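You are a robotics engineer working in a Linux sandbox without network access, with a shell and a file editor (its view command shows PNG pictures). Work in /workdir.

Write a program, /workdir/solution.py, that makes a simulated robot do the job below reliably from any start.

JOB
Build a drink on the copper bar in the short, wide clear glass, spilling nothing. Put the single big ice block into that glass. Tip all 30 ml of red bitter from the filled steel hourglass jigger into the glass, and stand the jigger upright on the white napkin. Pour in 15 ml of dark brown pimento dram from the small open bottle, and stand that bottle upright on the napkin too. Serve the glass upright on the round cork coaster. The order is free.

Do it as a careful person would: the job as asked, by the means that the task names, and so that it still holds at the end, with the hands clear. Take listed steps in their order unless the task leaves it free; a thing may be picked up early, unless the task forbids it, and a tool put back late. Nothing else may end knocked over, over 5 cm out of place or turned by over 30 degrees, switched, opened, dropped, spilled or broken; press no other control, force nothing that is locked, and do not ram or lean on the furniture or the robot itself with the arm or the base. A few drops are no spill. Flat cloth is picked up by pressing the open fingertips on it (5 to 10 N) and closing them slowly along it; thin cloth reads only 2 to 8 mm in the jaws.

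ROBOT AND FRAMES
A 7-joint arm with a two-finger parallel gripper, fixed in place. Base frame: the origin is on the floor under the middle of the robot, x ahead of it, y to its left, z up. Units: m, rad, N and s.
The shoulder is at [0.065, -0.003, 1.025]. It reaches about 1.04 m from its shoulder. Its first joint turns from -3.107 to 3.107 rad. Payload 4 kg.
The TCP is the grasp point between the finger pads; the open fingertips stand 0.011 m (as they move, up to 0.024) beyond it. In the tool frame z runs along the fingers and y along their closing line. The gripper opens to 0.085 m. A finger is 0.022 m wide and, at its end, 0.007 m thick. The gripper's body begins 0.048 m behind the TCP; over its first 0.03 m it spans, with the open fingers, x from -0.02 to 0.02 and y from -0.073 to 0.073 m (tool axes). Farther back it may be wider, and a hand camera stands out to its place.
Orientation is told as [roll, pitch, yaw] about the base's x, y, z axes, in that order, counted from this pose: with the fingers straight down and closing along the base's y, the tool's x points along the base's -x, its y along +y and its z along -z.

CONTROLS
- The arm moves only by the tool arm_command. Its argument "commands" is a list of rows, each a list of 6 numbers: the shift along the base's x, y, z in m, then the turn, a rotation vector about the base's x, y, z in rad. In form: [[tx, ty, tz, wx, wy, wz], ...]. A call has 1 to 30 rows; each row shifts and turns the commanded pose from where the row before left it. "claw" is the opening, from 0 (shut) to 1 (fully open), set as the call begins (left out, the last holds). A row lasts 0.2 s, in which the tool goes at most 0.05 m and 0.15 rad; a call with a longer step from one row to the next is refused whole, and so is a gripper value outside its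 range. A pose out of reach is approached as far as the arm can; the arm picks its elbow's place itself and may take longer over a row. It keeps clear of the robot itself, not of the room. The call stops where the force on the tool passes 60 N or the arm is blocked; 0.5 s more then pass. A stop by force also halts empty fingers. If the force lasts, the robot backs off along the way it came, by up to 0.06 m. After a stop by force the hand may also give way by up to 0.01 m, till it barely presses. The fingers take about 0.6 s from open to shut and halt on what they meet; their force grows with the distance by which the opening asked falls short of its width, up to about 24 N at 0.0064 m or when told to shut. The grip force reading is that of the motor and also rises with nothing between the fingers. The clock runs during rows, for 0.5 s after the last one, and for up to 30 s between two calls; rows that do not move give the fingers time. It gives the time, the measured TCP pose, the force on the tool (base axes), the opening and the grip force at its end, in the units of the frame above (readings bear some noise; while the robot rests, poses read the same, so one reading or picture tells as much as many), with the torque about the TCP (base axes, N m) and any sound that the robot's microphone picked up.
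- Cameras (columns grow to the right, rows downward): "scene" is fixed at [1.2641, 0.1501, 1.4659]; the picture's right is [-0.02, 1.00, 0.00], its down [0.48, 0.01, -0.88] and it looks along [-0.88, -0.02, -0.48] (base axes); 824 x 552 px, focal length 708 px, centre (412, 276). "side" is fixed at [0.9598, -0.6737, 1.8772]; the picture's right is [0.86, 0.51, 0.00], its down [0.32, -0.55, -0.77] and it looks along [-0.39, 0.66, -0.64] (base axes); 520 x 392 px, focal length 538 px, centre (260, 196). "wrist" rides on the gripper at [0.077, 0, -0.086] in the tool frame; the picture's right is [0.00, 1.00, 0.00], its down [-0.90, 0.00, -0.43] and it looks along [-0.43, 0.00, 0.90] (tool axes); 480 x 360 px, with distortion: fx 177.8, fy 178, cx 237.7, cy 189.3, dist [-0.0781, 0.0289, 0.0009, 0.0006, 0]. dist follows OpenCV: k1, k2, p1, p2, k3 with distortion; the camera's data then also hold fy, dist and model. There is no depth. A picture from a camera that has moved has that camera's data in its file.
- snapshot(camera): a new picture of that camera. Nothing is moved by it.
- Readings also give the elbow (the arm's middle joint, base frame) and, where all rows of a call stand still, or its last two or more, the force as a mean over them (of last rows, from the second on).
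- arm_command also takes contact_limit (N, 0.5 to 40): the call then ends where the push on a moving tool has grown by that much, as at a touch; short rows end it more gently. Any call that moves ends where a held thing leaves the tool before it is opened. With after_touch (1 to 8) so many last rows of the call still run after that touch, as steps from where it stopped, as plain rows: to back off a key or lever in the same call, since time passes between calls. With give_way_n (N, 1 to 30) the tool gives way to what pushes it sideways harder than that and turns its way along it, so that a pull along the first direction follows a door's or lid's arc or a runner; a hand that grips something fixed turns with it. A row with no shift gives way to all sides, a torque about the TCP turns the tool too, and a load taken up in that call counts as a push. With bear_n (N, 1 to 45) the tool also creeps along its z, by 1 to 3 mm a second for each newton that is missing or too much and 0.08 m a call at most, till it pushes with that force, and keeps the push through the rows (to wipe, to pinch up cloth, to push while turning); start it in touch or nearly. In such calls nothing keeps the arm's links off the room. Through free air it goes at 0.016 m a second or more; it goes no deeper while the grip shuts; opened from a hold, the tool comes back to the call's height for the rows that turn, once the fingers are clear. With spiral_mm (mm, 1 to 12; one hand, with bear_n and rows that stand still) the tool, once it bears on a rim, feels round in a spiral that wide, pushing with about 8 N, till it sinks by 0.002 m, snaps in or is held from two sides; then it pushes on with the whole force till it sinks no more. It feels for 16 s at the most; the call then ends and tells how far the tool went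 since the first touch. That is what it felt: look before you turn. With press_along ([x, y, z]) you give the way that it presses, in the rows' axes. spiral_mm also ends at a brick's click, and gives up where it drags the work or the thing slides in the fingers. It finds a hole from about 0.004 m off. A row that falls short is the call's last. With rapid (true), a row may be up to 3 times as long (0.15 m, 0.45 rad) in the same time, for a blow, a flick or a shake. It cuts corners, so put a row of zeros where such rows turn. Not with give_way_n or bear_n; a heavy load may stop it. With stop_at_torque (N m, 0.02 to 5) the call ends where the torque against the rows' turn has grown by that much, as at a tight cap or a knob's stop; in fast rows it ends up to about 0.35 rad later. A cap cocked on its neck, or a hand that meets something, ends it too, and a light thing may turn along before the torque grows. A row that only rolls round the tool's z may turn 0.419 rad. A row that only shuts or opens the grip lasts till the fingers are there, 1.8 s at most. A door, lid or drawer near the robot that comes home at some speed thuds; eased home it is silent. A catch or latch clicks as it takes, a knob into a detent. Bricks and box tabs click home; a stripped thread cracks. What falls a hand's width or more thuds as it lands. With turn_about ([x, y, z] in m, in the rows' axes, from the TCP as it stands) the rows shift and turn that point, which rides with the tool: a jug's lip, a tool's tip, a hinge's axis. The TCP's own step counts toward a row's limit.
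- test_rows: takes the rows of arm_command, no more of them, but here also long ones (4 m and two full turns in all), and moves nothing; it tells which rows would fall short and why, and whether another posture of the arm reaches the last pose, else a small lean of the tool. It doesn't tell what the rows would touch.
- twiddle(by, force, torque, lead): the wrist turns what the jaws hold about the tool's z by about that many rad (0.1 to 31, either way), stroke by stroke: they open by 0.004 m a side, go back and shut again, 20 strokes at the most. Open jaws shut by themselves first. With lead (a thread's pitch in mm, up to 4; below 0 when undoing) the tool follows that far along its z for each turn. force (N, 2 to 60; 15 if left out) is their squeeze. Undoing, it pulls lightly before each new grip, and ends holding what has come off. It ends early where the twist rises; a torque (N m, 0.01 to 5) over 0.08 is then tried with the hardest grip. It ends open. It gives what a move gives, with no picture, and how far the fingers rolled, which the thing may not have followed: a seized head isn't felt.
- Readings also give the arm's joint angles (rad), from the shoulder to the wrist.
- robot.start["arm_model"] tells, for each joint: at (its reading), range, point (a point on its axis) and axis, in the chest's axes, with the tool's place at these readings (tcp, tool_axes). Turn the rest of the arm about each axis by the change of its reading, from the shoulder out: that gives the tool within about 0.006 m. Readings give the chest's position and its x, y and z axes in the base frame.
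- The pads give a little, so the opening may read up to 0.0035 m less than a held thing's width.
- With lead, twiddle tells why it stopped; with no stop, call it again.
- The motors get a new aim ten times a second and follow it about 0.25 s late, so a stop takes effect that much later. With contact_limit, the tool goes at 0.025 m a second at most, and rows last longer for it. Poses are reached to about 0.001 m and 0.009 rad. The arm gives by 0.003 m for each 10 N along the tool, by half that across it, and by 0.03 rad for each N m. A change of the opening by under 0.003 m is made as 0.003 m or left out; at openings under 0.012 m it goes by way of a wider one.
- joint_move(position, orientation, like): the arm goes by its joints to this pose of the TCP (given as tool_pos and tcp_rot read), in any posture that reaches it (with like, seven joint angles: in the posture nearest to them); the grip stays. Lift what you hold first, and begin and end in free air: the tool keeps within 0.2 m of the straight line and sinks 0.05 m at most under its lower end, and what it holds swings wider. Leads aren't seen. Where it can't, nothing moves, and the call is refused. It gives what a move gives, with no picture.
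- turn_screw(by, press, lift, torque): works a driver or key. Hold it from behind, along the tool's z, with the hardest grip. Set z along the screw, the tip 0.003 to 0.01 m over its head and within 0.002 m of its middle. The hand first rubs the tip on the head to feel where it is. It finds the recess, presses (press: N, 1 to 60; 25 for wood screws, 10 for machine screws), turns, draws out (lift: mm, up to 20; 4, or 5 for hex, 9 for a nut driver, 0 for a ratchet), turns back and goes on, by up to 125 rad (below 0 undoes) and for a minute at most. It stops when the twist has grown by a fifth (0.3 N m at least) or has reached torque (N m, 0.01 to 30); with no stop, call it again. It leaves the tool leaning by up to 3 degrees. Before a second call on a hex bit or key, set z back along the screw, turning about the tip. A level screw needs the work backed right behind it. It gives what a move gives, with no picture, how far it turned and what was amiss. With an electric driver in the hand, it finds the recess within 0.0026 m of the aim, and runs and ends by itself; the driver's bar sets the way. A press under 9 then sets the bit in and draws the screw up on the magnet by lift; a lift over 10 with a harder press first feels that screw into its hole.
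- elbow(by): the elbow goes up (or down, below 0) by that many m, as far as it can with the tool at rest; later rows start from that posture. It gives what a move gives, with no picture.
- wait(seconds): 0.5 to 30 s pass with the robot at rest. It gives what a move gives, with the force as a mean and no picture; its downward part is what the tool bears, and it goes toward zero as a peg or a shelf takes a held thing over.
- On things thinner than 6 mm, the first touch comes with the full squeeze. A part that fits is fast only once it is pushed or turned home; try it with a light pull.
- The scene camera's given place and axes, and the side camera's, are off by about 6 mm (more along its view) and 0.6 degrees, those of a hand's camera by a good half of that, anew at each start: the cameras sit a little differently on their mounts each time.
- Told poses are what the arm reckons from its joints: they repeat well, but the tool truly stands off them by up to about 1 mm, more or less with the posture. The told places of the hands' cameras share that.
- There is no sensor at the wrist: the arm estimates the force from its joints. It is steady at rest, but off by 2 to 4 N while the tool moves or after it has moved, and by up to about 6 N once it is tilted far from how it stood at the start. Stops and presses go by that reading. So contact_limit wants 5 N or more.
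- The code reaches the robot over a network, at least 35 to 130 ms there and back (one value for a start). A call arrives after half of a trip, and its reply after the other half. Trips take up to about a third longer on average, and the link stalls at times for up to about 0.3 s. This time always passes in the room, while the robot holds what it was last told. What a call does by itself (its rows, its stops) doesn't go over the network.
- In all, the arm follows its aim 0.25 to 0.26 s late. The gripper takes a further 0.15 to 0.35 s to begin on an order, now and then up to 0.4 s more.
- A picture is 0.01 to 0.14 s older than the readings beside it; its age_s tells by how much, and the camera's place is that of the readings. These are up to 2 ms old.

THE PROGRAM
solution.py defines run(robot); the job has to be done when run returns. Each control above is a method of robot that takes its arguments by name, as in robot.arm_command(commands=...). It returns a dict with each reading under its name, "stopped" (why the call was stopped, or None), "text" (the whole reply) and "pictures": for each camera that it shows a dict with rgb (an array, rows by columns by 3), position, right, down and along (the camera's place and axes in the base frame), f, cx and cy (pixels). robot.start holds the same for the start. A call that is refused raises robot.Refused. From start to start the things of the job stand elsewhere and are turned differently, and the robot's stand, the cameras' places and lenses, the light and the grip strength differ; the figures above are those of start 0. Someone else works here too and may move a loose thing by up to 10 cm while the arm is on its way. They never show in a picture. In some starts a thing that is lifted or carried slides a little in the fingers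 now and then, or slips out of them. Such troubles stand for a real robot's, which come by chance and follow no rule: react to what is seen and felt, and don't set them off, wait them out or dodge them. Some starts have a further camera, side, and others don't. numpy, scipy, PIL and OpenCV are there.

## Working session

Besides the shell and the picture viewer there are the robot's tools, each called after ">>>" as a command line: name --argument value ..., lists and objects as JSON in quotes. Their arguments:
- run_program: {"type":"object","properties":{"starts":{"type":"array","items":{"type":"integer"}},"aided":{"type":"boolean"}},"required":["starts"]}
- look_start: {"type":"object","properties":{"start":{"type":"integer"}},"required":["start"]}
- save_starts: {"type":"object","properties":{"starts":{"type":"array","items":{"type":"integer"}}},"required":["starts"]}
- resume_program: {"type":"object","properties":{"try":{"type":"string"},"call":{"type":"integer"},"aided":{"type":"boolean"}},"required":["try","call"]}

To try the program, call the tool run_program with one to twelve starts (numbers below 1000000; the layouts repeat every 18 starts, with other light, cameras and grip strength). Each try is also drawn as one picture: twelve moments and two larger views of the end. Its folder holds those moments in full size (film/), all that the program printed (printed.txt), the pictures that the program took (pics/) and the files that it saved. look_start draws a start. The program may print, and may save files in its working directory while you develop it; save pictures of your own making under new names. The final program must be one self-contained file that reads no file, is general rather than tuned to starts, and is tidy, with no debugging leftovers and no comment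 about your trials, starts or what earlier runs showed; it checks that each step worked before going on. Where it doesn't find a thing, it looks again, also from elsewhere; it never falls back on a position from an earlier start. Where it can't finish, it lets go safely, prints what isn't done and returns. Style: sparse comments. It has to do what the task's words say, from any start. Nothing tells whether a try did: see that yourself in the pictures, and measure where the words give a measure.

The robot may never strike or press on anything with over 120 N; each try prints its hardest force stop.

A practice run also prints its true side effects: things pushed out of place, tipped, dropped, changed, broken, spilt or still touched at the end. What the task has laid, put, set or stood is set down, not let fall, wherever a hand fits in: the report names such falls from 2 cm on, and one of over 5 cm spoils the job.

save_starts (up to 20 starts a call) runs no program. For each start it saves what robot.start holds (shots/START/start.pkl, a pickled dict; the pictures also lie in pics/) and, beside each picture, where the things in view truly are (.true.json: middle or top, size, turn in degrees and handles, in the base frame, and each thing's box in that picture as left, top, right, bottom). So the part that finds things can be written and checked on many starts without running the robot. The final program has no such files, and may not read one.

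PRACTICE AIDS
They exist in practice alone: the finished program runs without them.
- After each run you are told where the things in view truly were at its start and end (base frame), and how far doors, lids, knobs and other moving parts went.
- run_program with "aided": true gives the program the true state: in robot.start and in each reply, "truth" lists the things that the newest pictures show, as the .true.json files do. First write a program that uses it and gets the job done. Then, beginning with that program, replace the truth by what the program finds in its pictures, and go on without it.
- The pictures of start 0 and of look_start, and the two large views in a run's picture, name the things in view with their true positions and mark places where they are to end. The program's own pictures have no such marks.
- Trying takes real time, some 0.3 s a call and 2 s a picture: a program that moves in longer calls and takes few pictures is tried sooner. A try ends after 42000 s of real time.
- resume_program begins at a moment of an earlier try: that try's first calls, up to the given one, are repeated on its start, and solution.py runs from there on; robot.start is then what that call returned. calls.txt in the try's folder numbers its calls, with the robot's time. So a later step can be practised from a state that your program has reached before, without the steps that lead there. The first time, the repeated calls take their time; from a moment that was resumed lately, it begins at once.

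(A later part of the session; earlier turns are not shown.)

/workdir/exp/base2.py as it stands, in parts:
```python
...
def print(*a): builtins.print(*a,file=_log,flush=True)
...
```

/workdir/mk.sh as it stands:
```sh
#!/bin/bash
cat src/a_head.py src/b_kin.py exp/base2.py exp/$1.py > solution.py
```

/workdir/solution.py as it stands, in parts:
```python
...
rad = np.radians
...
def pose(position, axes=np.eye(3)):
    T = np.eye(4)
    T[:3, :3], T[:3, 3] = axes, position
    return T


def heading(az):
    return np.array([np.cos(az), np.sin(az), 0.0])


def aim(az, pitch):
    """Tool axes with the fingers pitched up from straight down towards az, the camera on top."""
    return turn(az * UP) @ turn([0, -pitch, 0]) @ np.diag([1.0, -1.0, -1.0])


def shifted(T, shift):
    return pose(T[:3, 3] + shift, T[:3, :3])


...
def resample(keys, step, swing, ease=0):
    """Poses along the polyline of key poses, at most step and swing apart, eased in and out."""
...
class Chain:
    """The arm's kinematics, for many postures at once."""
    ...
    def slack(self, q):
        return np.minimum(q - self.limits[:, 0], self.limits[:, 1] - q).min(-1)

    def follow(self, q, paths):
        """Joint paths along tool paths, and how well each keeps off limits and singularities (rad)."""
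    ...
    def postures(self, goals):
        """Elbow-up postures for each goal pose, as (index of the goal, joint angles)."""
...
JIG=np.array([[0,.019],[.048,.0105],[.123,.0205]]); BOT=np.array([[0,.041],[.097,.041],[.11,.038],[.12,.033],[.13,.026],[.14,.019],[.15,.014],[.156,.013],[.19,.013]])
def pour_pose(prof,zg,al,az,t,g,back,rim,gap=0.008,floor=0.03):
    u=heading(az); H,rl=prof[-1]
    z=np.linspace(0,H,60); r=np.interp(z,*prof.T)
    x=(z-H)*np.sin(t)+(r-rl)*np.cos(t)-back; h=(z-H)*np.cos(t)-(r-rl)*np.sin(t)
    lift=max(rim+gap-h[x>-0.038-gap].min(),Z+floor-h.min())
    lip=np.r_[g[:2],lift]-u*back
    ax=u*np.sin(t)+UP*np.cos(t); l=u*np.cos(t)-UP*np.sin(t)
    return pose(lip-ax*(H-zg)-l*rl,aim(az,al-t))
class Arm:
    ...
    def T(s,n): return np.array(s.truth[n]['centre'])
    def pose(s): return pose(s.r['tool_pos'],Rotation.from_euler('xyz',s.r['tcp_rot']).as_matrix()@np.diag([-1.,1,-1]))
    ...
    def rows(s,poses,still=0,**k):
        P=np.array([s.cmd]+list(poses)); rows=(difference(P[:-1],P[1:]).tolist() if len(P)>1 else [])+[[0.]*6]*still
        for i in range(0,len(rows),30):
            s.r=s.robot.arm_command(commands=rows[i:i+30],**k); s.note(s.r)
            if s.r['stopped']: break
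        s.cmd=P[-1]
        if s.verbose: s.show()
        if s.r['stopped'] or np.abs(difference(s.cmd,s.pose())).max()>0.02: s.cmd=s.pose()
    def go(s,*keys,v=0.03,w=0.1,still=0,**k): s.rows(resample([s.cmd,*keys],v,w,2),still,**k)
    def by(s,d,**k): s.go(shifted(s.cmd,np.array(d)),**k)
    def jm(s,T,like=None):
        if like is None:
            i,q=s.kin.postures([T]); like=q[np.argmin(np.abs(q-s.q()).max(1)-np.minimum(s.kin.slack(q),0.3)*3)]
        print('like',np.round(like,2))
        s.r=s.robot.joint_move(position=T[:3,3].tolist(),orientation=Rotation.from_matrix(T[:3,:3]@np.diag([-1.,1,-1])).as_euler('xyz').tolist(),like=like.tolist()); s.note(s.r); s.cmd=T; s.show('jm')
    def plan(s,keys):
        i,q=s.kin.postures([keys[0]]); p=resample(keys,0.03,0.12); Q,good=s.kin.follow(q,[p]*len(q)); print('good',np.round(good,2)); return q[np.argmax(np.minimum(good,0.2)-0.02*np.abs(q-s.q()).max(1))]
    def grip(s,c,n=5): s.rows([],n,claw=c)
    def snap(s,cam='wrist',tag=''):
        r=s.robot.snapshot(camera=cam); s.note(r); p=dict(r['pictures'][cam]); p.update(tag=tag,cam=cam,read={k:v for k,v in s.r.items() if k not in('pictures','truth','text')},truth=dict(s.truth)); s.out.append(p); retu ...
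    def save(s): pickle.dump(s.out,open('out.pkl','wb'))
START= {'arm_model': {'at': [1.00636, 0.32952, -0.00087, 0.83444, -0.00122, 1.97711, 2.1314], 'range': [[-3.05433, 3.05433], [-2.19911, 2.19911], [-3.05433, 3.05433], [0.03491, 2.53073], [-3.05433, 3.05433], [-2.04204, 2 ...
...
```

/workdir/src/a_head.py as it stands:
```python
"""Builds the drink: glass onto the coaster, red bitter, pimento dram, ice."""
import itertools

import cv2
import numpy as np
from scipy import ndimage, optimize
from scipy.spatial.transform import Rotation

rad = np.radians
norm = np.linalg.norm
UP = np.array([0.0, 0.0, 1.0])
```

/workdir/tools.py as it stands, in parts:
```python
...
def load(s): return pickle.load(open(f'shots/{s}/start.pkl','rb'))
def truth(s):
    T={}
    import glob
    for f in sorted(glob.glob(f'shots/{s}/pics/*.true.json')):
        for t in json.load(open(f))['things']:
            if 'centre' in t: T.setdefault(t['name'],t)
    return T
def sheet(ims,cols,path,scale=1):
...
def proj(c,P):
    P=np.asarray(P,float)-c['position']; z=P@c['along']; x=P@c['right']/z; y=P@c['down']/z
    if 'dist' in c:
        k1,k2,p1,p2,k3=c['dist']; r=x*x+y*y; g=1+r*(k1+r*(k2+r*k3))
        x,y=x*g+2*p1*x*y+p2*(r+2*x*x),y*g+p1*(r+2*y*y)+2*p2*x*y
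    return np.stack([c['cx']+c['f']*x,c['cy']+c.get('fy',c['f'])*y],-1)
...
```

View /workdir/v/a.png

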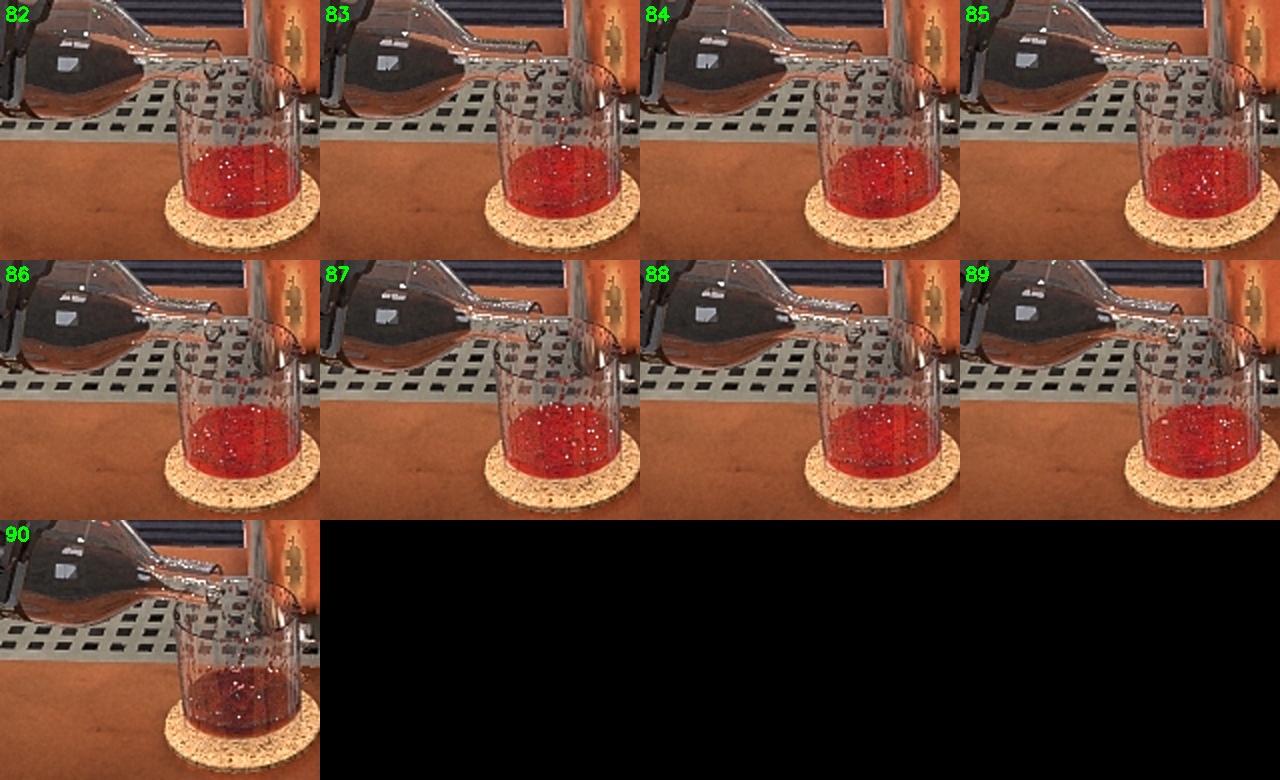

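View /workdir/v/b.png

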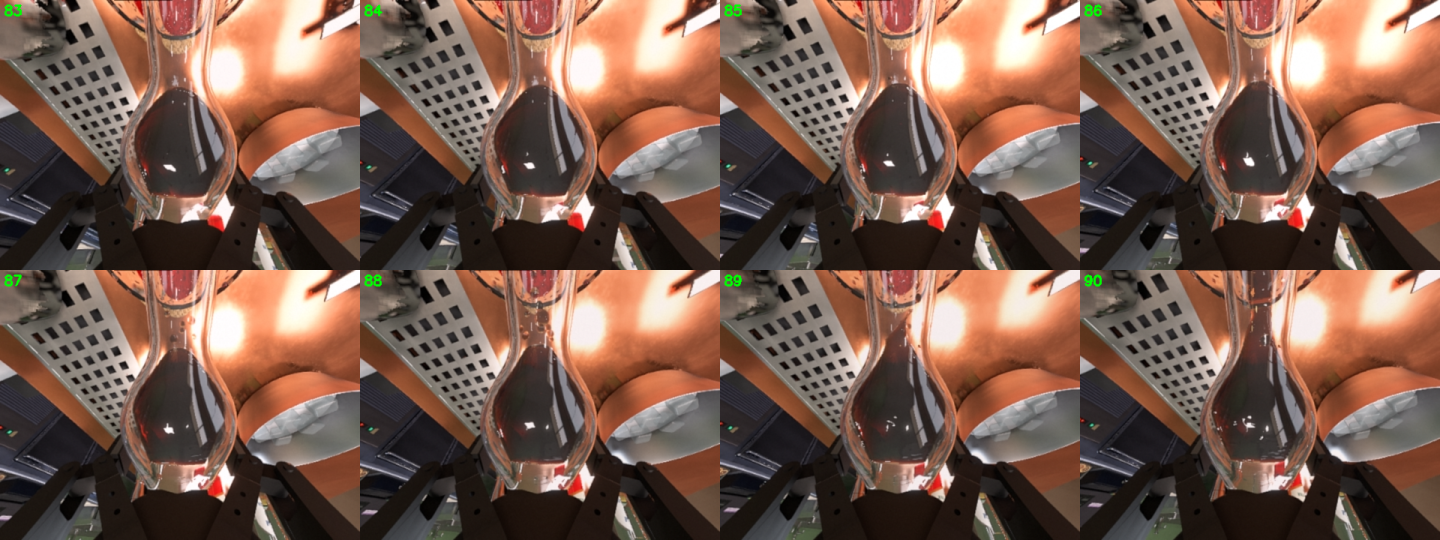

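```bash
cd /workdir; cat > /tmp/c.py <<'E'
import sys; sys.path.insert(0,'/workdir')
from tools import *
np.set_printoptions(precision=3,suppress=True)
O=pickle.load(open('runs/015_start0/out.pkl','rb'))
S=[o for o in O if o['cam']=='scene']; W=[o for o in O if o['cam']=='wrist']
g=np.array([.521,.02,0.963+0.007])
xx,yy=np.mgrid[-.025:.025:.001,-.025:.025:.001]; m=xx**2+yy**2<.025**2
P=g+np.stack([xx[m],yy[m],0*xx[m]],1)
for o in S:
    uv=proj(o,P).round().astype(int); c=o['rgb'][uv[:,1],uv[:,0]]
    print(o['tag'],np.median(c,0),np.median(o['rgb'][420:470,500:550].reshape(-1,3),0),o.get('age_s'))
ims=[]
for o in (S[0],S[-2],S[-1]):
    u,v=proj(o,g).astype(int); ims.append(cv2.resize(o['rgb'][v-90:v+30,u-50:u+40],None,fx=5,fy=5,interpolation=cv2.INTER_CUBIC))
sheet(ims,3,'v/a.png')
sheet([cv2.resize(o['rgb'][:130,170:310],None,fx=3,fy=3,interpolation=cv2.INTER_CUBIC) for o in W[-3:]],3,'v/b.png')
E
python /tmp/c.py; nproc; uptime
```

```text
82 [171.  48.  41.] [140.  81.  50.] 0.123
83 [169.  46.  39.] [140.  81.  50.] 0.125
84 [169.  47.  40.] [139.  81.  50.] 0.114
85 [167.  47.  41.] [140.  81.  50.] 0.136
86 [166.  46.  40.] [139.  81.  50.] 0.138
87 [166.  46.  40.] [139.  81.  50.] 0.116
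88 [170.  46.  40.] [139.  81.  50.] 0.118
89 [169.  45.  40.] [138.  80.  49.] 0.12
90 [112.  50.  40.] [138.  80.  49.] 0.122
2
 09:13:59 up  8:40,  0 users,  load average: 0.02, 0.01, 0.00
```

View /workdir/v/a.png

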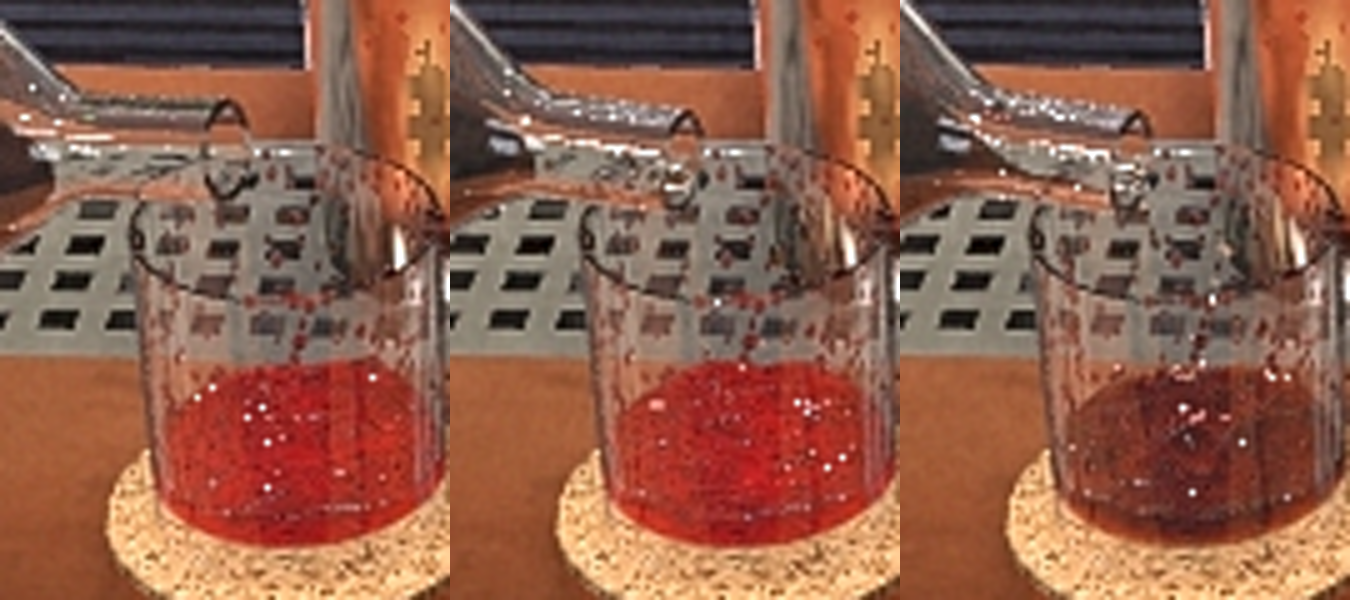

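View /workdir/v/b.png

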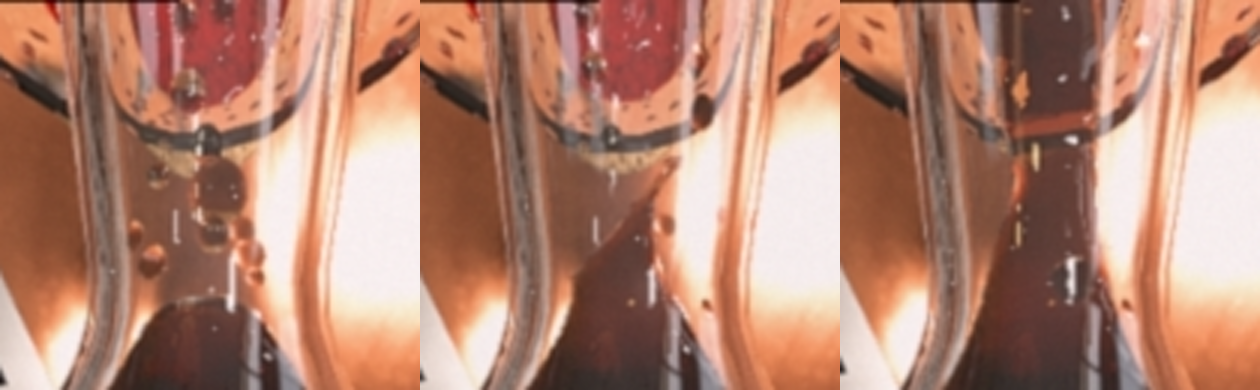

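```bash
cd /workdir; ls -l --time-style=full-iso runs/014_start0/pics/*.png | awk '{print $7,$9}' | head -40; ls -l --time-style=full-iso runs/015_start0/ runs/014_start0 runs/013_start0| awk '{print $7,$9}'; cat runs/015_start0/pics/*scene.json | head -30
```

```text
00:00:00.000000000 runs/014_start0/pics/065_scene.png
00:00:00.000000000 runs/014_start0/pics/070_wrist.png
00:00:00.000000000 runs/014_start0/pics/072_wrist.png
00:00:00.000000000 runs/014_start0/pics/076_wrist.png
00:00:00.000000000 runs/014_start0/pics/080_scene.png
00:00:00.000000000 runs/014_start0/pics/081_wrist.png
00:00:00.000000000 runs/014_start0/pics/083_scene.png
00:00:00.000000000 runs/014_start0/pics/084_wrist.png
00:00:00.000000000 runs/014_start0/pics/086_scene.png
00:00:00.000000000 runs/014_start0/pics/087_wrist.png
00:00:00.000000000 runs/014_start0/pics/089_scene.png
00:00:00.000000000 runs/014_start0/pics/090_wrist.png
00:00:00.000000000 runs/014_start0/pics/092_scene.png
00:00:00.000000000 runs/014_start0/pics/093_wrist.png
00:00:00.000000000 runs/014_start0/pics/095_scene.png
00:00:00.000000000 runs/014_start0/pics/096_wrist.png
00:00:00.000000000 runs/014_start0/pics/098_scene.png
00:00:00.000000000 runs/014_start0/pics/099_wrist.png
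00:00:00.000000000 runs/014_start0/pics/101_scene.png
00:00:00.000000000 runs/014_start0/pics/102_wrist.png
00:00:00.000000000 runs/014_start0/pics/104_scene.png
00:00:00.000000000 runs/014_start0/pics/105_wrist.png
00:00:00.000000000 runs/014_start0/pics/107_scene.png
00:00:00.000000000 runs/014_start0/pics/108_wrist.png
00:00:00.000000000 runs/014_start0/pics/110_scene.png
00:00:00.000000000 runs/014_start0/pics/111_wrist.png
00:00:00.000000000 runs/014_start0/pics/113_scene.png
00:00:00.000000000 runs/014_start0/pics/114_wrist.png
 
 
00:00:00.000000000 calls.txt
05:38:09.953267729 film
00:00:00.000000000 film.png
05:35:16.501260413 log.txt
05:35:16.525260414 out.pkl
05:35:16.497620951 pics
05:21:05.316192740 printed.txt
05:21:05.023223340 solution.py
 
 
 
00:00:00.000000000 calls.txt
06:05:10.273336072 film
00:00:00.000000000 film.png
05:59:18.725321244 log.txt
05:59:18.741321245 out.pkl
05:59:18.719811958 pics
05:39:26.073413502 printed.txt
05:39:25.767246033 solution.py
 
 
 
00:00:00.000000000 calls.txt
06:47:31.701443265 film
00:00:00.000000000 film.png
06:40:45.825426146 log.txt
06:40:45.837426146 out.pkl
06:40:45.820498990 pics
06:06:18.280684842 printed.txt
06:06:17.956924340 solution.py
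{"position": [1.2641, 0.1501, 1.4659], "right": [-0.0236, 0.9997, 0.0], "down": [0.4791, 0.0113, -0.8777], "along": [-0.8774, -0.0207, -0.4792], "f": 707.7, "cx": 412.0, "cy": 276.0, "age_s": 0.123}{"position": [1.2641, 0.1501, 1.4659], "right": [-0.0236, 0.9997, 0.0], "down": [0.4791, 0.0113, -0.8777], "along": [-0.8774, -0.0207, -0.4792], "f": 707.7, "cx": 412.0, "cy": 276.0, "age_s": 0.125}{"position": [1.2641, 0.1501, 1.4659], "right": [-0.0236, 0.9997, 0.0], "down": [0.4791, 0.0113, -0.8777], "along": [-0.8774, -0.0207, -0.4792], "f": 707.7, "cx": 412.0, "cy": 276.0, "age_s": 0.114}{"position": [1.2641, 0.1501, 1.4659], "right": [-0.0236, 0.9997, 0.0], "down": [0.4791, 0.0113, -0.8777], "along": [-0.8774, -0.0207, -0.4792], "f": 707.7, "cx": 412.0, "cy": 276.0, "age_s": 0.136}{"position": [1.2641, 0.1501, 1.4659], "right": [-0.0236, 0.9997, 0.0], "down": [0.4791, 0.0113, -0.8777], "along": [-0.8774, -0.0207, -0.4792], "f": 707.7, "cx": 412.0, "cy": 276.0, "age_s": 0.138}{"position": [1.2641, 0.1501, 1.4659], "right": [-0.0236, 0.9997, 0.0], "down": [0.4791, 0.0113, -0.8777], "along": [-0.8774, -0.0207, -0.4792], "f": 707.7, "cx": 412.0, "cy": 276.0, "age_s": 0.116}{"position": [1.2641, 0.1501, 1.4659], "right": [-0.0236, 0.9997, 0.0], "down": [0.4791, 0.0113, -0.8777], "along": [-0.8774, -0.0207, -0.4792], "f": 707.7, "cx": 412.0, "cy": 276.0, "age_s": 0.118}{"position": [1.2641, 0.1501, 1.4659], "right": [-0.0236, 0.9997, 0.0], "down": [0.4791, 0.0113, -0.8777], "along": [-0.8774, -0.0207, -0.4792], "f": 707.7, "cx": 412.0, "cy": 276.0, "age_s": 0.12}{"position": [1.2641, 0.1501, 1.4659], "right": [-0.0236, 0.9997, 0.0], "down": [0.4791, 0.0113, -0.8777], "along": [-0.8774, -0.0207, -0.4792], "f": 707.7, "cx": 412.0, "cy": 276.0, "age_s": 0.122}
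```

```bash
cd /workdir; cat > exp/e11.py <<'E'
import time, os
def pool(p,c):
    xx,yy=np.mgrid[-.028:.028:.001,-.028:.028:.001]; m=xx**2+yy**2<.028**2
    P=c+np.stack([xx[m],yy[m],0*xx[m]],1)-p['position']; z=P@p['along']
    u=(p['cx']+p['f']*(P@p['right'])/z).round().astype(int); v=(p['cy']+p['f']*(P@p['down'])/z).round().astype(int)
    return p['rgb'][v,u].mean(0)
def run(robot):
    t0=time.time(); a=Arm(robot); a.verbose=False
    n0=int(os.getcwd().split('start')[-1].split('/')[0]) if 'start' in os.getcwd() else 0
    red=n0//18%2==1; print(os.getcwd(),red,time.ctime())
    a.snap('scene','start')
    g=a.T('rocks glass'); c=a.T('coaster'); j=np.array([.375,.298,1.006]); n=np.array([.627,.427,.948]); b=np.array([.489,-.184,1.04])
    R=aim(rad(135),0)
    a.jm(pose([g[0],g[1],1.16],R)); a.snap(); g=a.T('rocks glass'); a.go(pose([g[0],g[1],1.005],R),still=2); a.grip(0); print('grip',a.r['width'],a.r['gripper_force'])
    a.by([0,0,0.02]); a.go(pose([c[0],c[1]+0.05,1.025],R),pose([c[0],c[1],1.025],R),v=0.02)
    a.by([0,0,-0.03],v=0.004,contact_limit=6); a.grip(1); a.by([0,0,0.18]); a.snap('wrist','empty'); a.snap('scene','empty')
    g=a.T('rocks glass'); print(a.truth['rocks glass'],time.time()-t0)
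    if red:
        R=aim(rad(-15),rad(55)); zg=0.05; G=pose(np.r_[j[:2],Z+zg],R); pre=shifted(G,-R[:,2]*0.05+[0,0,0.04]); top=shifted(G,[0,0,0.17])
        az=rad(-60)
        P=lambda t:pour_pose(JIG,zg,rad(55),az,rad(t),g,0.014,Z+0.089,gap=0.005)
        over=pose(np.r_[P(20)[:2,3],Z+0.16],aim(az,rad(55)))
        N=pose(np.r_[n[:2]+[0.02,-0.05],Z+0.006+zg],aim(rad(30),rad(55)))
        q=a.plan([top,pre,G,top,over]+[P(t) for t in (20,40,60,80,98,80,60,40,20)]+[over,shifted(N,[0,0,.12]),N])
        a.jm(top,q); a.go(pre); a.go(G,v=0.015,still=2); a.grip(0)
        a.go(shifted(G,[0,0,0.12]),over,P(20),v=0.03,w=0.08); print('jig',a.r['t'],time.time()-t0)
        a.rows([P(t) for t in np.r_[23,27,31,35:101:4.5]],5); a.snap('scene','red');a.snap('wrist','red'); print('poured',a.r['t'],time.time()-t0)
        a.go(*[P(t) for t in np.arange(96,19,-4)],over,shifted(N,[0,0,.12]),shifted(N,[0,0,.012]),v=0.045,w=0.14)
        a.by([0,0,-0.02],v=0.004,contact_limit=5); a.grip(1)
        a.by(-a.cmd[:3,2]*0.06+[0,0,0.03]); a.by([0,0,0.15]); print('placed',a.r['t'],time.time()-t0)
    al=rad(70); ga=rad(12); R=aim(ga,al); zg=0.068; G=pose(np.r_[b[:2],Z+zg]-heading(ga)*0.004,R); pre=shifted(G,-R[:,2]*0.056); top=shifted(pre,[0,0,0.15])
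    az=rad(75)
    def rep(tag,w=True):
        p=a.snap('scene',tag)
        if w: a.snap('wrist',tag)
        col=pool(p,np.r_[g[:2],Z+0.022])
        t=a.truth['pimento dram bottle']; T=a.pose(); print(tag,a.r['t'],round(time.time()-t0),np.round(T[:3,:3].T@(a.T('pimento dram bottle')-T[:3,3])*1e3,1),t['tilt'],np.round(np.degrees(al-np.arctan2(T[:3,2]@heading(az),-T[2,2])),2),a.r['width'],np.round(col,1),a.r['stopped']); a.save()
        if a.r['stopped']: raise SystemExit
        return col[0]
    P=lambda t:pour_pose(BOT,zg,al,az,rad(t),g,0.004,Z+0.089,gap=0.006,floor=0.015)
    up=shifted(G,[0,0,0.06])
    over=pose(np.r_[P(20)[:2,3],Z+zg+0.06],aim(az,al))
    q=a.plan([top,pre,G,up,over]+[P(t) for t in (20,40,60,80,90)])
    a.jm(top,q); a.go(pre,still=1); a.go(G,v=0.008,still=2); a.grip(0); rep('grip')
    a.go(up,over,P(20),v=0.02,w=0.07); rep(20)
    a.go(*[P(t) for t in np.arange(22,67,2)],w=0.06); rep(66)
    a.go(*[P(t) for t in np.arange(67,83,1)],w=0.05); c0=rep(82); t=82
    while t<96:
        t+=1; a.rows([P(t)])
        if rep(t)<0.94*c0: break
    for k in range(10):
        if k in (4,7): t+=0.6; a.rows([P(t)])
        else: a.rows([],1)
        rep(t)
    a.rows([P(t-2),P(t-6),P(t-11),P(t-17),P(t-23)]); rep('back')
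    a.go(*[P(t) for t in np.arange(62,19,-4)],over,up,shifted(G,[0,0,0.012]),w=0.1); rep('end')
    a.by([0,0,-0.02],v=0.004,contact_limit=8); a.grip(1); a.go(pre,v=0.01); a.go(shifted(top,[0,0,.05]))
    R=aim(rad(45),0); a.jm(pose([g[0],g[1],1.2],R)); a.snap('wrist','final'); a.snap('scene','final')
    R=aim(rad(90),0); a.jm(pose([g[0],g[1],1.2],R)); a.go(pose([g[0],g[1],1.011],R),still=2); a.grip(0); a.by([0,0,0.03]); a.snap('wrist','held'); a.save()
    a.go(pose([.62,.1,1.2],R),pose([.7,.1,1.27],aim(rad(20),rad(50))),v=0.04,w=0.14)
    a.go(pose([.72,.1,1.3],aim(rad(10),rad(120))),w=0.12,still=8); a.snap('wrist','dumped'); a.snap('scene','dumped'); print(a.r['t'],time.time()-t0)
    a.save()
E
./mk.sh e11; cat > /tmp/chk.py <<'E'
import sys; sys.path.insert(0,'/workdir')
import os; os.chdir('/tmp')
from solution import *
import builtins
k=Chain(START); g=[.52,.02]
for a0 in (90,45,0,135):
    R=aim(rad(a0),0)
    keys=[pose([g[0],g[1],1.2],R),pose([g[0],g[1],1.011],R),pose([.62,.1,1.2],R),pose([.7,.1,1.27],aim(rad(20),rad(50))),pose([.72,.1,1.3],aim(rad(10),rad(120)))]
    i,q=k.postures([keys[0]]); p=resample(keys,0.03,0.12); Q,good=k.follow(q,[p]*len(q)); builtins.print(a0,np.round(good,2),np.round(k.slack(q),2))
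E
python /tmp/chk.py
```

```text
90 [-2.04 -2.02 -1.   -2.03 -1.   -1.   -1.   -1.   -1.  ] [0.16 0.16 0.11 0.16 0.14 0.14 0.13 0.13 0.12]
45 [-2.03 -2.02 -2.04 -2.02 -2.04 -2.04 -1.   -2.04 -2.05] [0.16 0.15 0.13 0.16 0.15 0.04 0.07 0.12 0.05]
0 [-2.03 -2.01 -2.04 -2.02 -2.03 -2.03 -2.03 -2.02 -2.02 -2.04] [0.16 0.14 0.14 0.15 0.15 0.16 0.15 0.16 0.16 0.15]
135 [-2.04 -2.03 -2.05 -2.03 -2.05 -2.01 -2.05 -2.02 -2.04] [0.15 0.16 0.09 0.16 0.13 0.13 0.12 0.08 0.07]
```

```bash
cd /workdir; cat > /tmp/chk.py <<'E'
import sys; sys.path.insert(0,'/workdir')
import os; os.chdir('/tmp')
from solution import *
import builtins
k=Chain(START); g=[.52,.02]
for a0 in (90,-90,60,-60):
  for end in ([.7,.1,1.27],[.62,.25,1.3],[.6,-.1,1.3]):
    R=aim(rad(a0),0)
    keys=[pose([g[0],g[1],1.2],R),pose([g[0],g[1],1.011],R),pose([g[0],g[1],1.2],R),pose(end,aim(rad(a0),rad(60))),pose(end,aim(rad(a0),rad(112)))]
    i,q=k.postures([keys[0]]); p=resample(keys,0.03,0.12); Q,good=k.follow(q,[p]*len(q)); builtins.print(a0,end,np.round(good,2))
E
python /tmp/chk.py
```

```text
90 [0.7, 0.1, 1.27] [-1. -1. -1. -1. -1. -1. -1. -1. -1.]
90 [0.62, 0.25, 1.3] [ 0.08  0.02  0.08  0.04  0.08 -0.02 -0.87 -0.03 -0.75]
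90 [0.6, -0.1, 1.3] [-1. -1. -1. -1. -1. -1. -1. -1. -1.]
-90 [0.7, 0.1, 1.27] [-1. -1. -1. -1. -1. -1. -1. -1. -1.]
-90 [0.62, 0.25, 1.3] [-1. -1. -1. -1. -1. -1. -1. -1. -1.]
-90 [0.6, -0.1, 1.3] [-0.    0.02 -0.06  0.02 -0.04 -0.97 -0.11 -0.94 -0.11]
60 [0.7, 0.1, 1.27] [ 0.17  0.16  0.14  0.17  0.16  0.1  -0.6 ]
60 [0.62, 0.25, 1.3] [ 0.16  0.15  0.13  0.16 -1.    0.09 -0.61]
60 [0.6, -0.1, 1.3] [ 0.17  0.11  0.15  0.17  0.16 -0.08 -0.94]
-60 [0.7, 0.1, 1.27] [ 0.17  0.13  0.16  0.15  0.16 -0.7  -0.18  0.07]
-60 [0.62, 0.25, 1.3] [-1. -1. -1. -1. -1. -1. -1. -1.]
-60 [0.6, -0.1, 1.3] [ 0.17  0.14  0.16  0.16  0.17 -1.27 -0.12  0.1 ]
```

```bash
cd /workdir; python - <<'E'
s=open('exp/e11.py').read()
i=s.index("    R=aim(rad(45),0); a.jm")
s=s[:i]+'''    R=aim(rad(60),0); T=pose([g[0],g[1],1.2],R); e=[.7,.1,1.27]
    keys=[T,pose([g[0],g[1],1.011],R),T,pose(e,aim(rad(60),rad(60))),pose(e,aim(rad(60),rad(112)))]
    a.jm(T,a.plan(keys)); a.snap('wrist','final'); a.snap('scene','final')
    a.go(keys[1],still=2); a.grip(0); a.snap('wrist','held'); a.save()
    a.go(*keys[2:],v=0.04,w=0.14,still=8); a.snap('wrist','dumped'); a.snap('scene','dumped'); print(a.r['t'],time.time()-t0,time.ctime())
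    a.save()
'''
open('exp/e11.py','w').write(s)
E
./mk.sh e11; python -m py_compile solution.py
```

```text
(no output)
```

>>> run_program --starts '[18,36,54]' --aided true

```text
start 18: the program crashed; ended at 0 s after 2 calls; force stops 0; side effects: none; picture: runs/016_start18/film.png
truly, at the start (base frame, m): ice block middle [0.704, 0.167, 0.976], turned -93.0 degrees; rocks glass top [0.421, 0.162, 0.957], turned 90.0 degrees; jigger middle [0.375, 0.298, 1.006], turned 153.0 degrees; rocks glass middle [0.421, 0.162, 0.986], turned 90.0 degrees; folded napkin middle [0.627, 0.427, 0.948], turned -83.0 degrees; pimento dram bottle middle [0.489, -0.184, 1.04], turned 33.0 degrees; coaster middle [0.52, 0.02, 0.948], turned 166.0 degrees; tall jigger middle [0.342, -0.302, 1.013], turned 90.0 degrees; mixing tin middle [0.378, 0.046, 1.009], turned 90.0 degrees; torch igniter middle [0.315, -0.388, 1.104], slid to -0.0 (shut 0.0, open 0.004); torch gas knob middle [0.315, -0.373, 1.076], turned to 0.0 degrees (shut 0.0, open 90.0); wide jigger middle [0.356, -0.36, 1.005], turned 90.0 degrees; bar torch middle [0.315, -0.44, 1.025], turned 90.0 degrees; ice cube middle [0.609, -0.186, 0.962], turned 158.0 degrees; ice cube middle [0.609, -0.233, 0.962], turned -153.0 degrees; red bitter bottle middle [0.49, -0.45, 1.093], turned 102.0 degrees
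truly, at the end (base frame, m): ice block middle [0.704, 0.167, 0.976], turned -93.0 degrees; rocks glass top [0.421, 0.162, 0.957], turned 90.0 degrees; jigger middle [0.375, 0.298, 1.006], turned 153.0 degrees; rocks glass middle [0.421, 0.162, 0.986], turned 90.0 degrees; folded napkin middle [0.627, 0.427, 0.948], turned -83.0 degrees; pimento dram bottle middle [0.489, -0.184, 1.04], turned 33.0 degrees; coaster middle [0.52, 0.02, 0.948], turned 166.0 degrees; tall jigger middle [0.342, -0.302, 1.013], turned 90.0 degrees; mixing tin middle [0.378, 0.046, 1.009], turned 90.0 degrees; torch igniter middle [0.315, -0.388, 1.104], slid to -0.0 (shut 0.0, open 0.004); torch gas knob middle [0.315, -0.373, 1.076], turned to 0.0 degrees (shut 0.0, open 90.0); wide jigger middle [0.356, -0.36, 1.005], turned 90.0 degrees; bar torch middle [0.315, -0.44, 1.025], turned 90.0 degrees; ice cube middle [0.609, -0.186, 0.962], turned 158.0 degrees; ice cube middle [0.609, -0.233, 0.962], turned -153.0 degrees; red bitter bottle middle [0.49, -0.45, 1.093], turned 102.0 degrees
truly, parts that move: torch igniter slides from 0 (shut) to 4 (open) mm: -0 at the start, -0 to -0 on the way, -0 at the end; torch gas knob turns from 0 (shut) to 90 (open) degrees: 0 at the start, 0 to 0 on the way, 0 at the end
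Traceback (most recent call last):
  File "solution.py", line 197, in run
    a.jm(pose([g[0],g[1],1.16],R)); a.snap(); g=a.T('rocks glass'); a.go(pose([g[0],g[1],1.005],R),still=2); a.grip(0); print('grip',a.r['width'],a.r['gripper_force'])
    ~~~~^^^^^^^^^^^^^^^^^^^^^^^^^^
  File "solution.py", line 176, in jm
    s.r=s.robot.joint_move(position=T[:3,3].tolist(),orientation=Rotation.from_matrix(T[:3,:3]@np.diag([-1.,1,-1])).as_euler('xyz').tolist(),like=like.tolist()); s.note(s.r); s.cmd=T; s.show('jm')
        ~~~~~~~~~~~~~~~~~~^^^^^^^^^^^^^^^^^^^^^^^^^^^^^^^^^^^^^^^^^^^^^^^^^^^^^^^^^^^^^^^^^^^^^^^^^^^^^^^^^^^^^^^^^^^^^^^^^^^^^^^^^^^^^^^^^^^^^^^^^^^^^^^^^^^^^^
Refused: it found no way there; nothing moved

start 36: the program ran to its end; ended at 87 s after 103 calls; force stops 0; side effects: none; picture: runs/016_start36/film.png
truly, at the start (base frame, m): ice block middle [0.704, 0.167, 0.976], turned -93.0 degrees; rocks glass top [0.421, 0.162, 0.957], turned 90.0 degrees; jigger middle [0.375, 0.298, 1.006], turned 153.0 degrees; rocks glass middle [0.421, 0.162, 0.986], turned 90.0 degrees; folded napkin middle [0.627, 0.427, 0.948], turned -83.0 degrees; pimento dram bottle middle [0.489, -0.184, 1.04], turned 33.0 degrees; coaster middle [0.52, 0.02, 0.948], turned 166.0 degrees; mixing tin middle [0.378, 0.046, 1.009], turned 90.0 degrees; shaker lid middle [0.434, 0.478, 1.082], turned 90.0 degrees; medium shaker tin middle [0.325, 0.457, 1.03], turned 90.0 degrees; cobbler shaker middle [0.435, 0.478, 0.998], turned 90.0 degrees; cocktail strainer middle [0.68, 0.029, 0.952], turned 102.0 degrees; large shaker tin middle [0.404, 0.58, 1.034], turned 90.0 degrees
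truly, at the end (base frame, m): ice block middle [0.704, 0.167, 0.976], turned -93.0 degrees; rocks glass top [0.522, 0.047, 0.963], turned 104.0 degrees; jigger middle [0.375, 0.298, 1.006], turned 153.0 degrees; rocks glass middle [0.522, 0.047, 0.992], turned 104.0 degrees; folded napkin middle [0.627, 0.427, 0.948], turned -83.0 degrees; pimento dram bottle middle [0.489, -0.184, 1.04], turned 33.0 degrees; coaster middle [0.531, 0.024, 0.948], turned 169.0 degrees; mixing tin middle [0.378, 0.046, 1.009], turned 90.0 degrees; cocktail strainer middle [0.68, 0.029, 0.952], turned 102.0 degrees; ice cube middle [0.609, -0.186, 0.962], turned 158.0 degrees; ice tub middle [0.65, -0.21, 0.976], turned 90.0 degrees; ice cube middle [0.65, -0.21, 0.962], turned 89.0 degrees; ice cube middle [0.691, -0.186, 0.962], turned 28.0 degrees; ice cube middle [0.609, -0.233, 0.962], turned -153.0 degrees; ice cube middle [0.691, -0.233, 0.962], turned -24.0 degrees; ice cube middle [0.65, -0.257, 0.962], turned -85.0 degrees
truly, parts that move: torch gas knob turns from 0 (shut) to 90 (open) degrees: 0 at the start, 0 to 0 on the way, 0 at the end; torch igniter slides from 0 (shut) to 4 (open) mm: -0 at the start, -0 to -0 on the way, -0 at the end

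start 54: the program ran to its end; ended at 82 s after 34 calls; force stops 3, the hardest at 80 N; side effects: none; picture: runs/016_start54/film.png
truly, at the start (base frame, m): ice block middle [0.704, 0.167, 0.976], turned -93.0 degrees; rocks glass top [0.421, 0.162, 0.957], turned 90.0 degrees; jigger middle [0.375, 0.298, 1.006], turned 153.0 degrees; rocks glass middle [0.421, 0.162, 0.986], turned 90.0 degrees; folded napkin middle [0.627, 0.427, 0.948], turned -83.0 degrees; pimento dram bottle middle [0.489, -0.184, 1.04], turned 33.0 degrees; coaster middle [0.52, 0.02, 0.948], turned 166.0 degrees; mixing tin middle [0.378, 0.046, 1.009], turned 90.0 degrees; tall jigger middle [0.342, -0.302, 1.013], turned 90.0 degrees; ice cube middle [0.609, -0.186, 0.962], turned 158.0 degrees; torch gas knob middle [0.315, -0.374, 1.076], turned to 0.0 degrees (shut 0.0, open 90.0); torch igniter middle [0.315, -0.388, 1.104], slid to -0.0 (shut 0.0, open 0.004); ice cube middle [0.65, -0.163, 0.962], turned 87.0 degrees; cocktail strainer middle [0.68, 0.029, 0.952], turned 102.0 degrees; wide jigger middle [0.356, -0.36, 1.005], turned 90.0 degrees; ice cube middle [0.609, -0.233, 0.962], turned -153.0 degrees
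truly, at the end (base frame, m): ice block middle [0.704, 0.167, 0.976], turned -93.0 degrees; rocks glass top [0.521, 0.02, 0.963], turned 90.0 degrees; jigger middle [0.644, 0.376, 1.013], turned -160.0 degrees; rocks glass middle [0.521, 0.02, 0.993], turned 90.0 degrees; folded napkin middle [0.627, 0.427, 0.948], turned -83.0 degrees; pimento dram bottle middle [0.399, -0.255, 1.04], turned 27.0 degrees; coaster middle [0.52, 0.02, 0.948], turned 166.0 degrees; tall jigger middle [0.342, -0.302, 1.013], turned 90.0 degrees; ice cube middle [0.609, -0.186, 0.962], turned 158.0 degrees; ice cube middle [0.609, -0.233, 0.962], turned -153.0 degrees; wide jigger middle [0.356, -0.36, 1.005], turned 90.0 degrees; ice tub middle [0.65, -0.21, 0.976], turned 90.0 degrees; ice cube middle [0.65, -0.21, 0.962], turned 89.0 degrees; ice cube middle [0.65, -0.163, 0.962], turned 87.0 degrees; ice cube middle [0.65, -0.257, 0.962], turned -85.0 degrees; torch gas knob middle [0.315, -0.374, 1.076], turned to 0.0 degrees (shut 0.0, open 90.0)
truly, parts that move: torch gas knob turns from 0 (shut) to 90 (open) degrees: 0 at the start, 0 to 0 on the way, 0 at the end; torch igniter slides from 0 (shut) to 4 (open) mm: -0 at the start, -0 to -0 on the way, -0 at the end
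```

```bash
cd /workdir; for s in 18 36 54; do echo == $s; cut -c1-300 runs/016_start$s/log.txt; ls -l --time-style=full-iso runs/016_start$s | awk '{print $7,$9}' | grep -v 00:00:00; done; tail -12 runs/016_start54/calls.txt
```

```text
== 18
/workdir/runs/016_start18 True Fri Jan  1 09:16:44 2027
like [-0.08  0.26 -0.7   1.25 -2.97 -1.69 -1.37]
 
09:16:53.441821256 film
09:16:45.765820932 log.txt
09:16:45.738395800 pics
09:16:46.346119845 printed.txt
09:16:43.944611547 solution.py
== 36
/workdir/runs/016_start36 False Fri Jan  1 09:16:40 2027
like [ 0.51  0.2   0.12  1.27 -0.02  1.67  1.96]
jm t 2.6 [0.421 0.162 1.16 ] err [ 0.3 -0.2  0.1  0.   0.  -3.6] F [1.6, 0.5, 0.3] w 0.0852 0.1 q [ 0.45  0.2   0.05  1.27 -0.01  1.67  1.94] []
grip 0.0751 34.8
{'name': 'rocks glass', 'centre': [0.521, 0.019, 0.993], 'size': [0.077, 0.075, 0.083], 'yaw': 90.0, 'tilt': 0, 'foot_top_z': [0.951, 1.034]} 28.551672220230103
good [ 0.16 -1.    0.18  0.14  0.17 -0.46 -0.2  -0.59 -0.31 -0.58]
like [-1.66  0.01 -0.42  2.09 -1.32  1.3   2.04]
jm t 22.8 [ 0.433 -0.196  1.182] err [-0.4  0.2 -0.1  0.2  0.8  4.1] F [1.0, -2.1, 0.8] w 0.0852 0.1 q [-1.37  0.   -0.13  2.09 -1.32  1.3   2.04] []
grip 29.7 44 [26.4  0.5 -5. ] 0 18.7 0.0797 [198.1 147.9 102.1] None
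20 35.6 57 [26.1 -0.3 -5.5] 20 20.04 0.0797 [174.1 127.1  88.5] None
66 39.5 66 [25.8  1.  -5.2] 66 65.76 0.0797 [179.8 130.9  90.7] None
82 41.8 95 [25.7  1.  -4.1] 82 81.92 0.0797 [179.5 130.6  90.5] None
83 42.7 122 [26.5  0.7 -4.7] 83 82.89 0.0797 [179.4 130.6  90.5] None
84 43.6 151 [25.8  0.7 -5.1] 84 83.98 0.0797 [179.8 130.9  90.9] None
85 44.5 186 [25.7  0.8 -4.8] 85 84.9 0.0797 [179.3 130.7  90.5] None
86 45.5 219 [25.7  0.4 -5.1] 86 85.87 0.0797 [179.8 130.9  91. ] None
87 46.4 253 [26.2 -0.1 -5.3] 87 86.9 0.0797 [179.1 130.6  90.6] None
88 47.3 291 [25.4  0.3 -4.5] 88 87.82 0.0797 [179.4 130.8  90.6] None
89 48.2 329 [25.5  0.3 -4.9] 89 88.68 0.0797 [179.6 130.8  90.8] None
90 49.1 369 [25.5  0.2 -5.4] 90 90.11 0.0797 [174.7 125.2  86.4] None
91 50.0 413 [25.7  0.2 -5.6] 91 90.97 0.0797 [160.5 112.1  77.9] None
91 51.0 461 [26.   0.1 -5.4] 91 90.97 0.0797 [153.9 105.3  74.2] None
91 51.9 509 [25.9  0.1 -5.3] 91 90.97 0.0797 [140.7  89.6  63.3] None
91 52.8 560 [26.   0.1 -5.4] 91 90.97 0.0797 [128.3  77.1  55.6] None
91 53.7 611 [25.9  0.1 -5.3] 91 90.97 0.0797 [111.9  66.9  50. ] None
91.6 54.6 660 [26.3 -0.3 -4.2] 92 91.49 0.0797 [115.1  65.   48. ] None
91.6 55.6 711 [26.  -0.1 -5.1] 92 91.49 0.0797 [108.1  61.9  46.5] None
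91.6 56.5 759 [26.  -0.1 -5.1] 92 91.49 0.0797 [105.6  61.5  46.9] None
92.19999999999999 57.4 814 [25.9  0.9 -4.6] 92 92.29 0.0797 [104.7  60.4  46. ] None
92.19999999999999 58.4 866 [25.4 -0.2 -5.2] 92 92.29 0.0797 [99.5 58.9 45.3] None
92.19999999999999 59.3 916 [25.5 -0.1 -5.2] 92 92.29 0.0797 [94.6 57.6 44.1] None
back 61.0 977 [25.3  0.3 -5.1] 69 69.2 0.0797 [96.3 59.3 45.5] None
end 67.2 1070 [26.9  0.1 -5.5] 0 18.47 0.0797 [99.3 60.3 46.1] None
good [ 0.17  0.16  0.14  0.17  0.16  0.13 -0.59]
like [-0.05  0.4  -0.17  0.86  0.07  1.88  0.96]
jm t 80.5 [0.521 0.019 1.2  ] err [-0.3 -0.4 -0.1  0.3  4.5 -1.6] F [0.8, 1.4, 1.3] w 0.0852 0.2 q [-0.07  0.41 -0.21  0.85  0.09  1.89  0.95] []
86.7 1361.3960464000702 Fri Jan  1 09:39:22 2027
 
09:41:57.457884693 film
09:39:22.305878149 log.txt
09:39:22.345878151 out.pkl
09:39:22.291599082 pics
09:16:40.527505143 printed.txt
09:16:39.999498236 solution.py
== 54
/workdir/runs/016_start54 True Fri Jan  1 09:16:44 2027
like [ 0.65  0.2   0.3   1.28 -0.06  1.68  2.  ]
jm t 4.2 [0.421 0.162 1.16 ] err [ 0.  -0.5 -0.5  0.   0.  -3.6] F [-0.4, -0.4, 1.0] w 0.0851 0.0 q [ 0.62  0.2   0.27  1.28 -0.05  1.67  1.99] []
grip 0.0752 36.2
{'name': 'rocks glass', 'centre': [0.521, 0.02, 0.993], 'size': [0.077, 0.075, 0.083], 'yaw': 90.0, 'tilt': 0, 'foot_top_z': [0.951, 1.034]} 28.86852526664734
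good [ 0.2   0.1   0.24  0.15  0.21 -0.71 -0.83 -1.   -0.81 -1.  ]
like [ 1.16  0.18 -0.26  1.71  1.    1.49 -1.89]
jm t 32.8 [0.375 0.298 1.165] err [ 0.3 -0.2  0.  -3.3 -1.3  3.1] F [1.2, -0.3, -1.4] w 0.0851 0.0 q [ 1.2   0.18 -0.21  1.71  1.    1.48 -1.89] []
jig 44.5 93.99413466453552
poured 49.7 206.54785680770874
placed 64.8 493.3932795524597
good [ 0.16 -1.    0.18  0.14  0.17 -0.46 -0.2  -0.59 -0.31 -0.58]
like [-2.06  0.03 -0.82  2.08 -1.3   1.28  2.04]
jm t 73.8 [ 0.434 -0.196  1.182] err [ 0.5 -0.  -0.5 -0.3 -0.3 -2.8] F [1.4, 0.3, -2.0] w 0.0851 0.1 q [-1.28 -0.   -0.04  2.1  -1.32  1.29  2.04] []
grip 79.8 802 [-108.    31.1  -17.9] 0 26.67 0.0 [146.1  43.2  32.8] None
20 81.5 843 [-116.7   28.9  -46.3] 0 27.05 0.0012 [143.9  43.5  33. ] stopped in row 5: the force on the tool passed its limit at 80 N (the readings are from after the stop); the commanded pose is now the measured one
 
09:31:57.633859393 film
09:30:47.505856435 log.txt
09:30:47.513856436 out.pkl
09:30:47.499527134 pics
09:16:43.694456208 printed.txt
09:16:43.414860338 solution.py
23 61.1 s arm_command
24 62.8 s arm_command
25 64.8 s arm_command
26 73.8 s joint_move
27 75.4 s arm_command
28 77.4 s arm_command
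29 79.8 s arm_command
30 79.8 s snapshot
31 79.9 s snapshot
32 81.5 s arm_command
33 81.5 s snapshot
34 81.7 s snapshot
```

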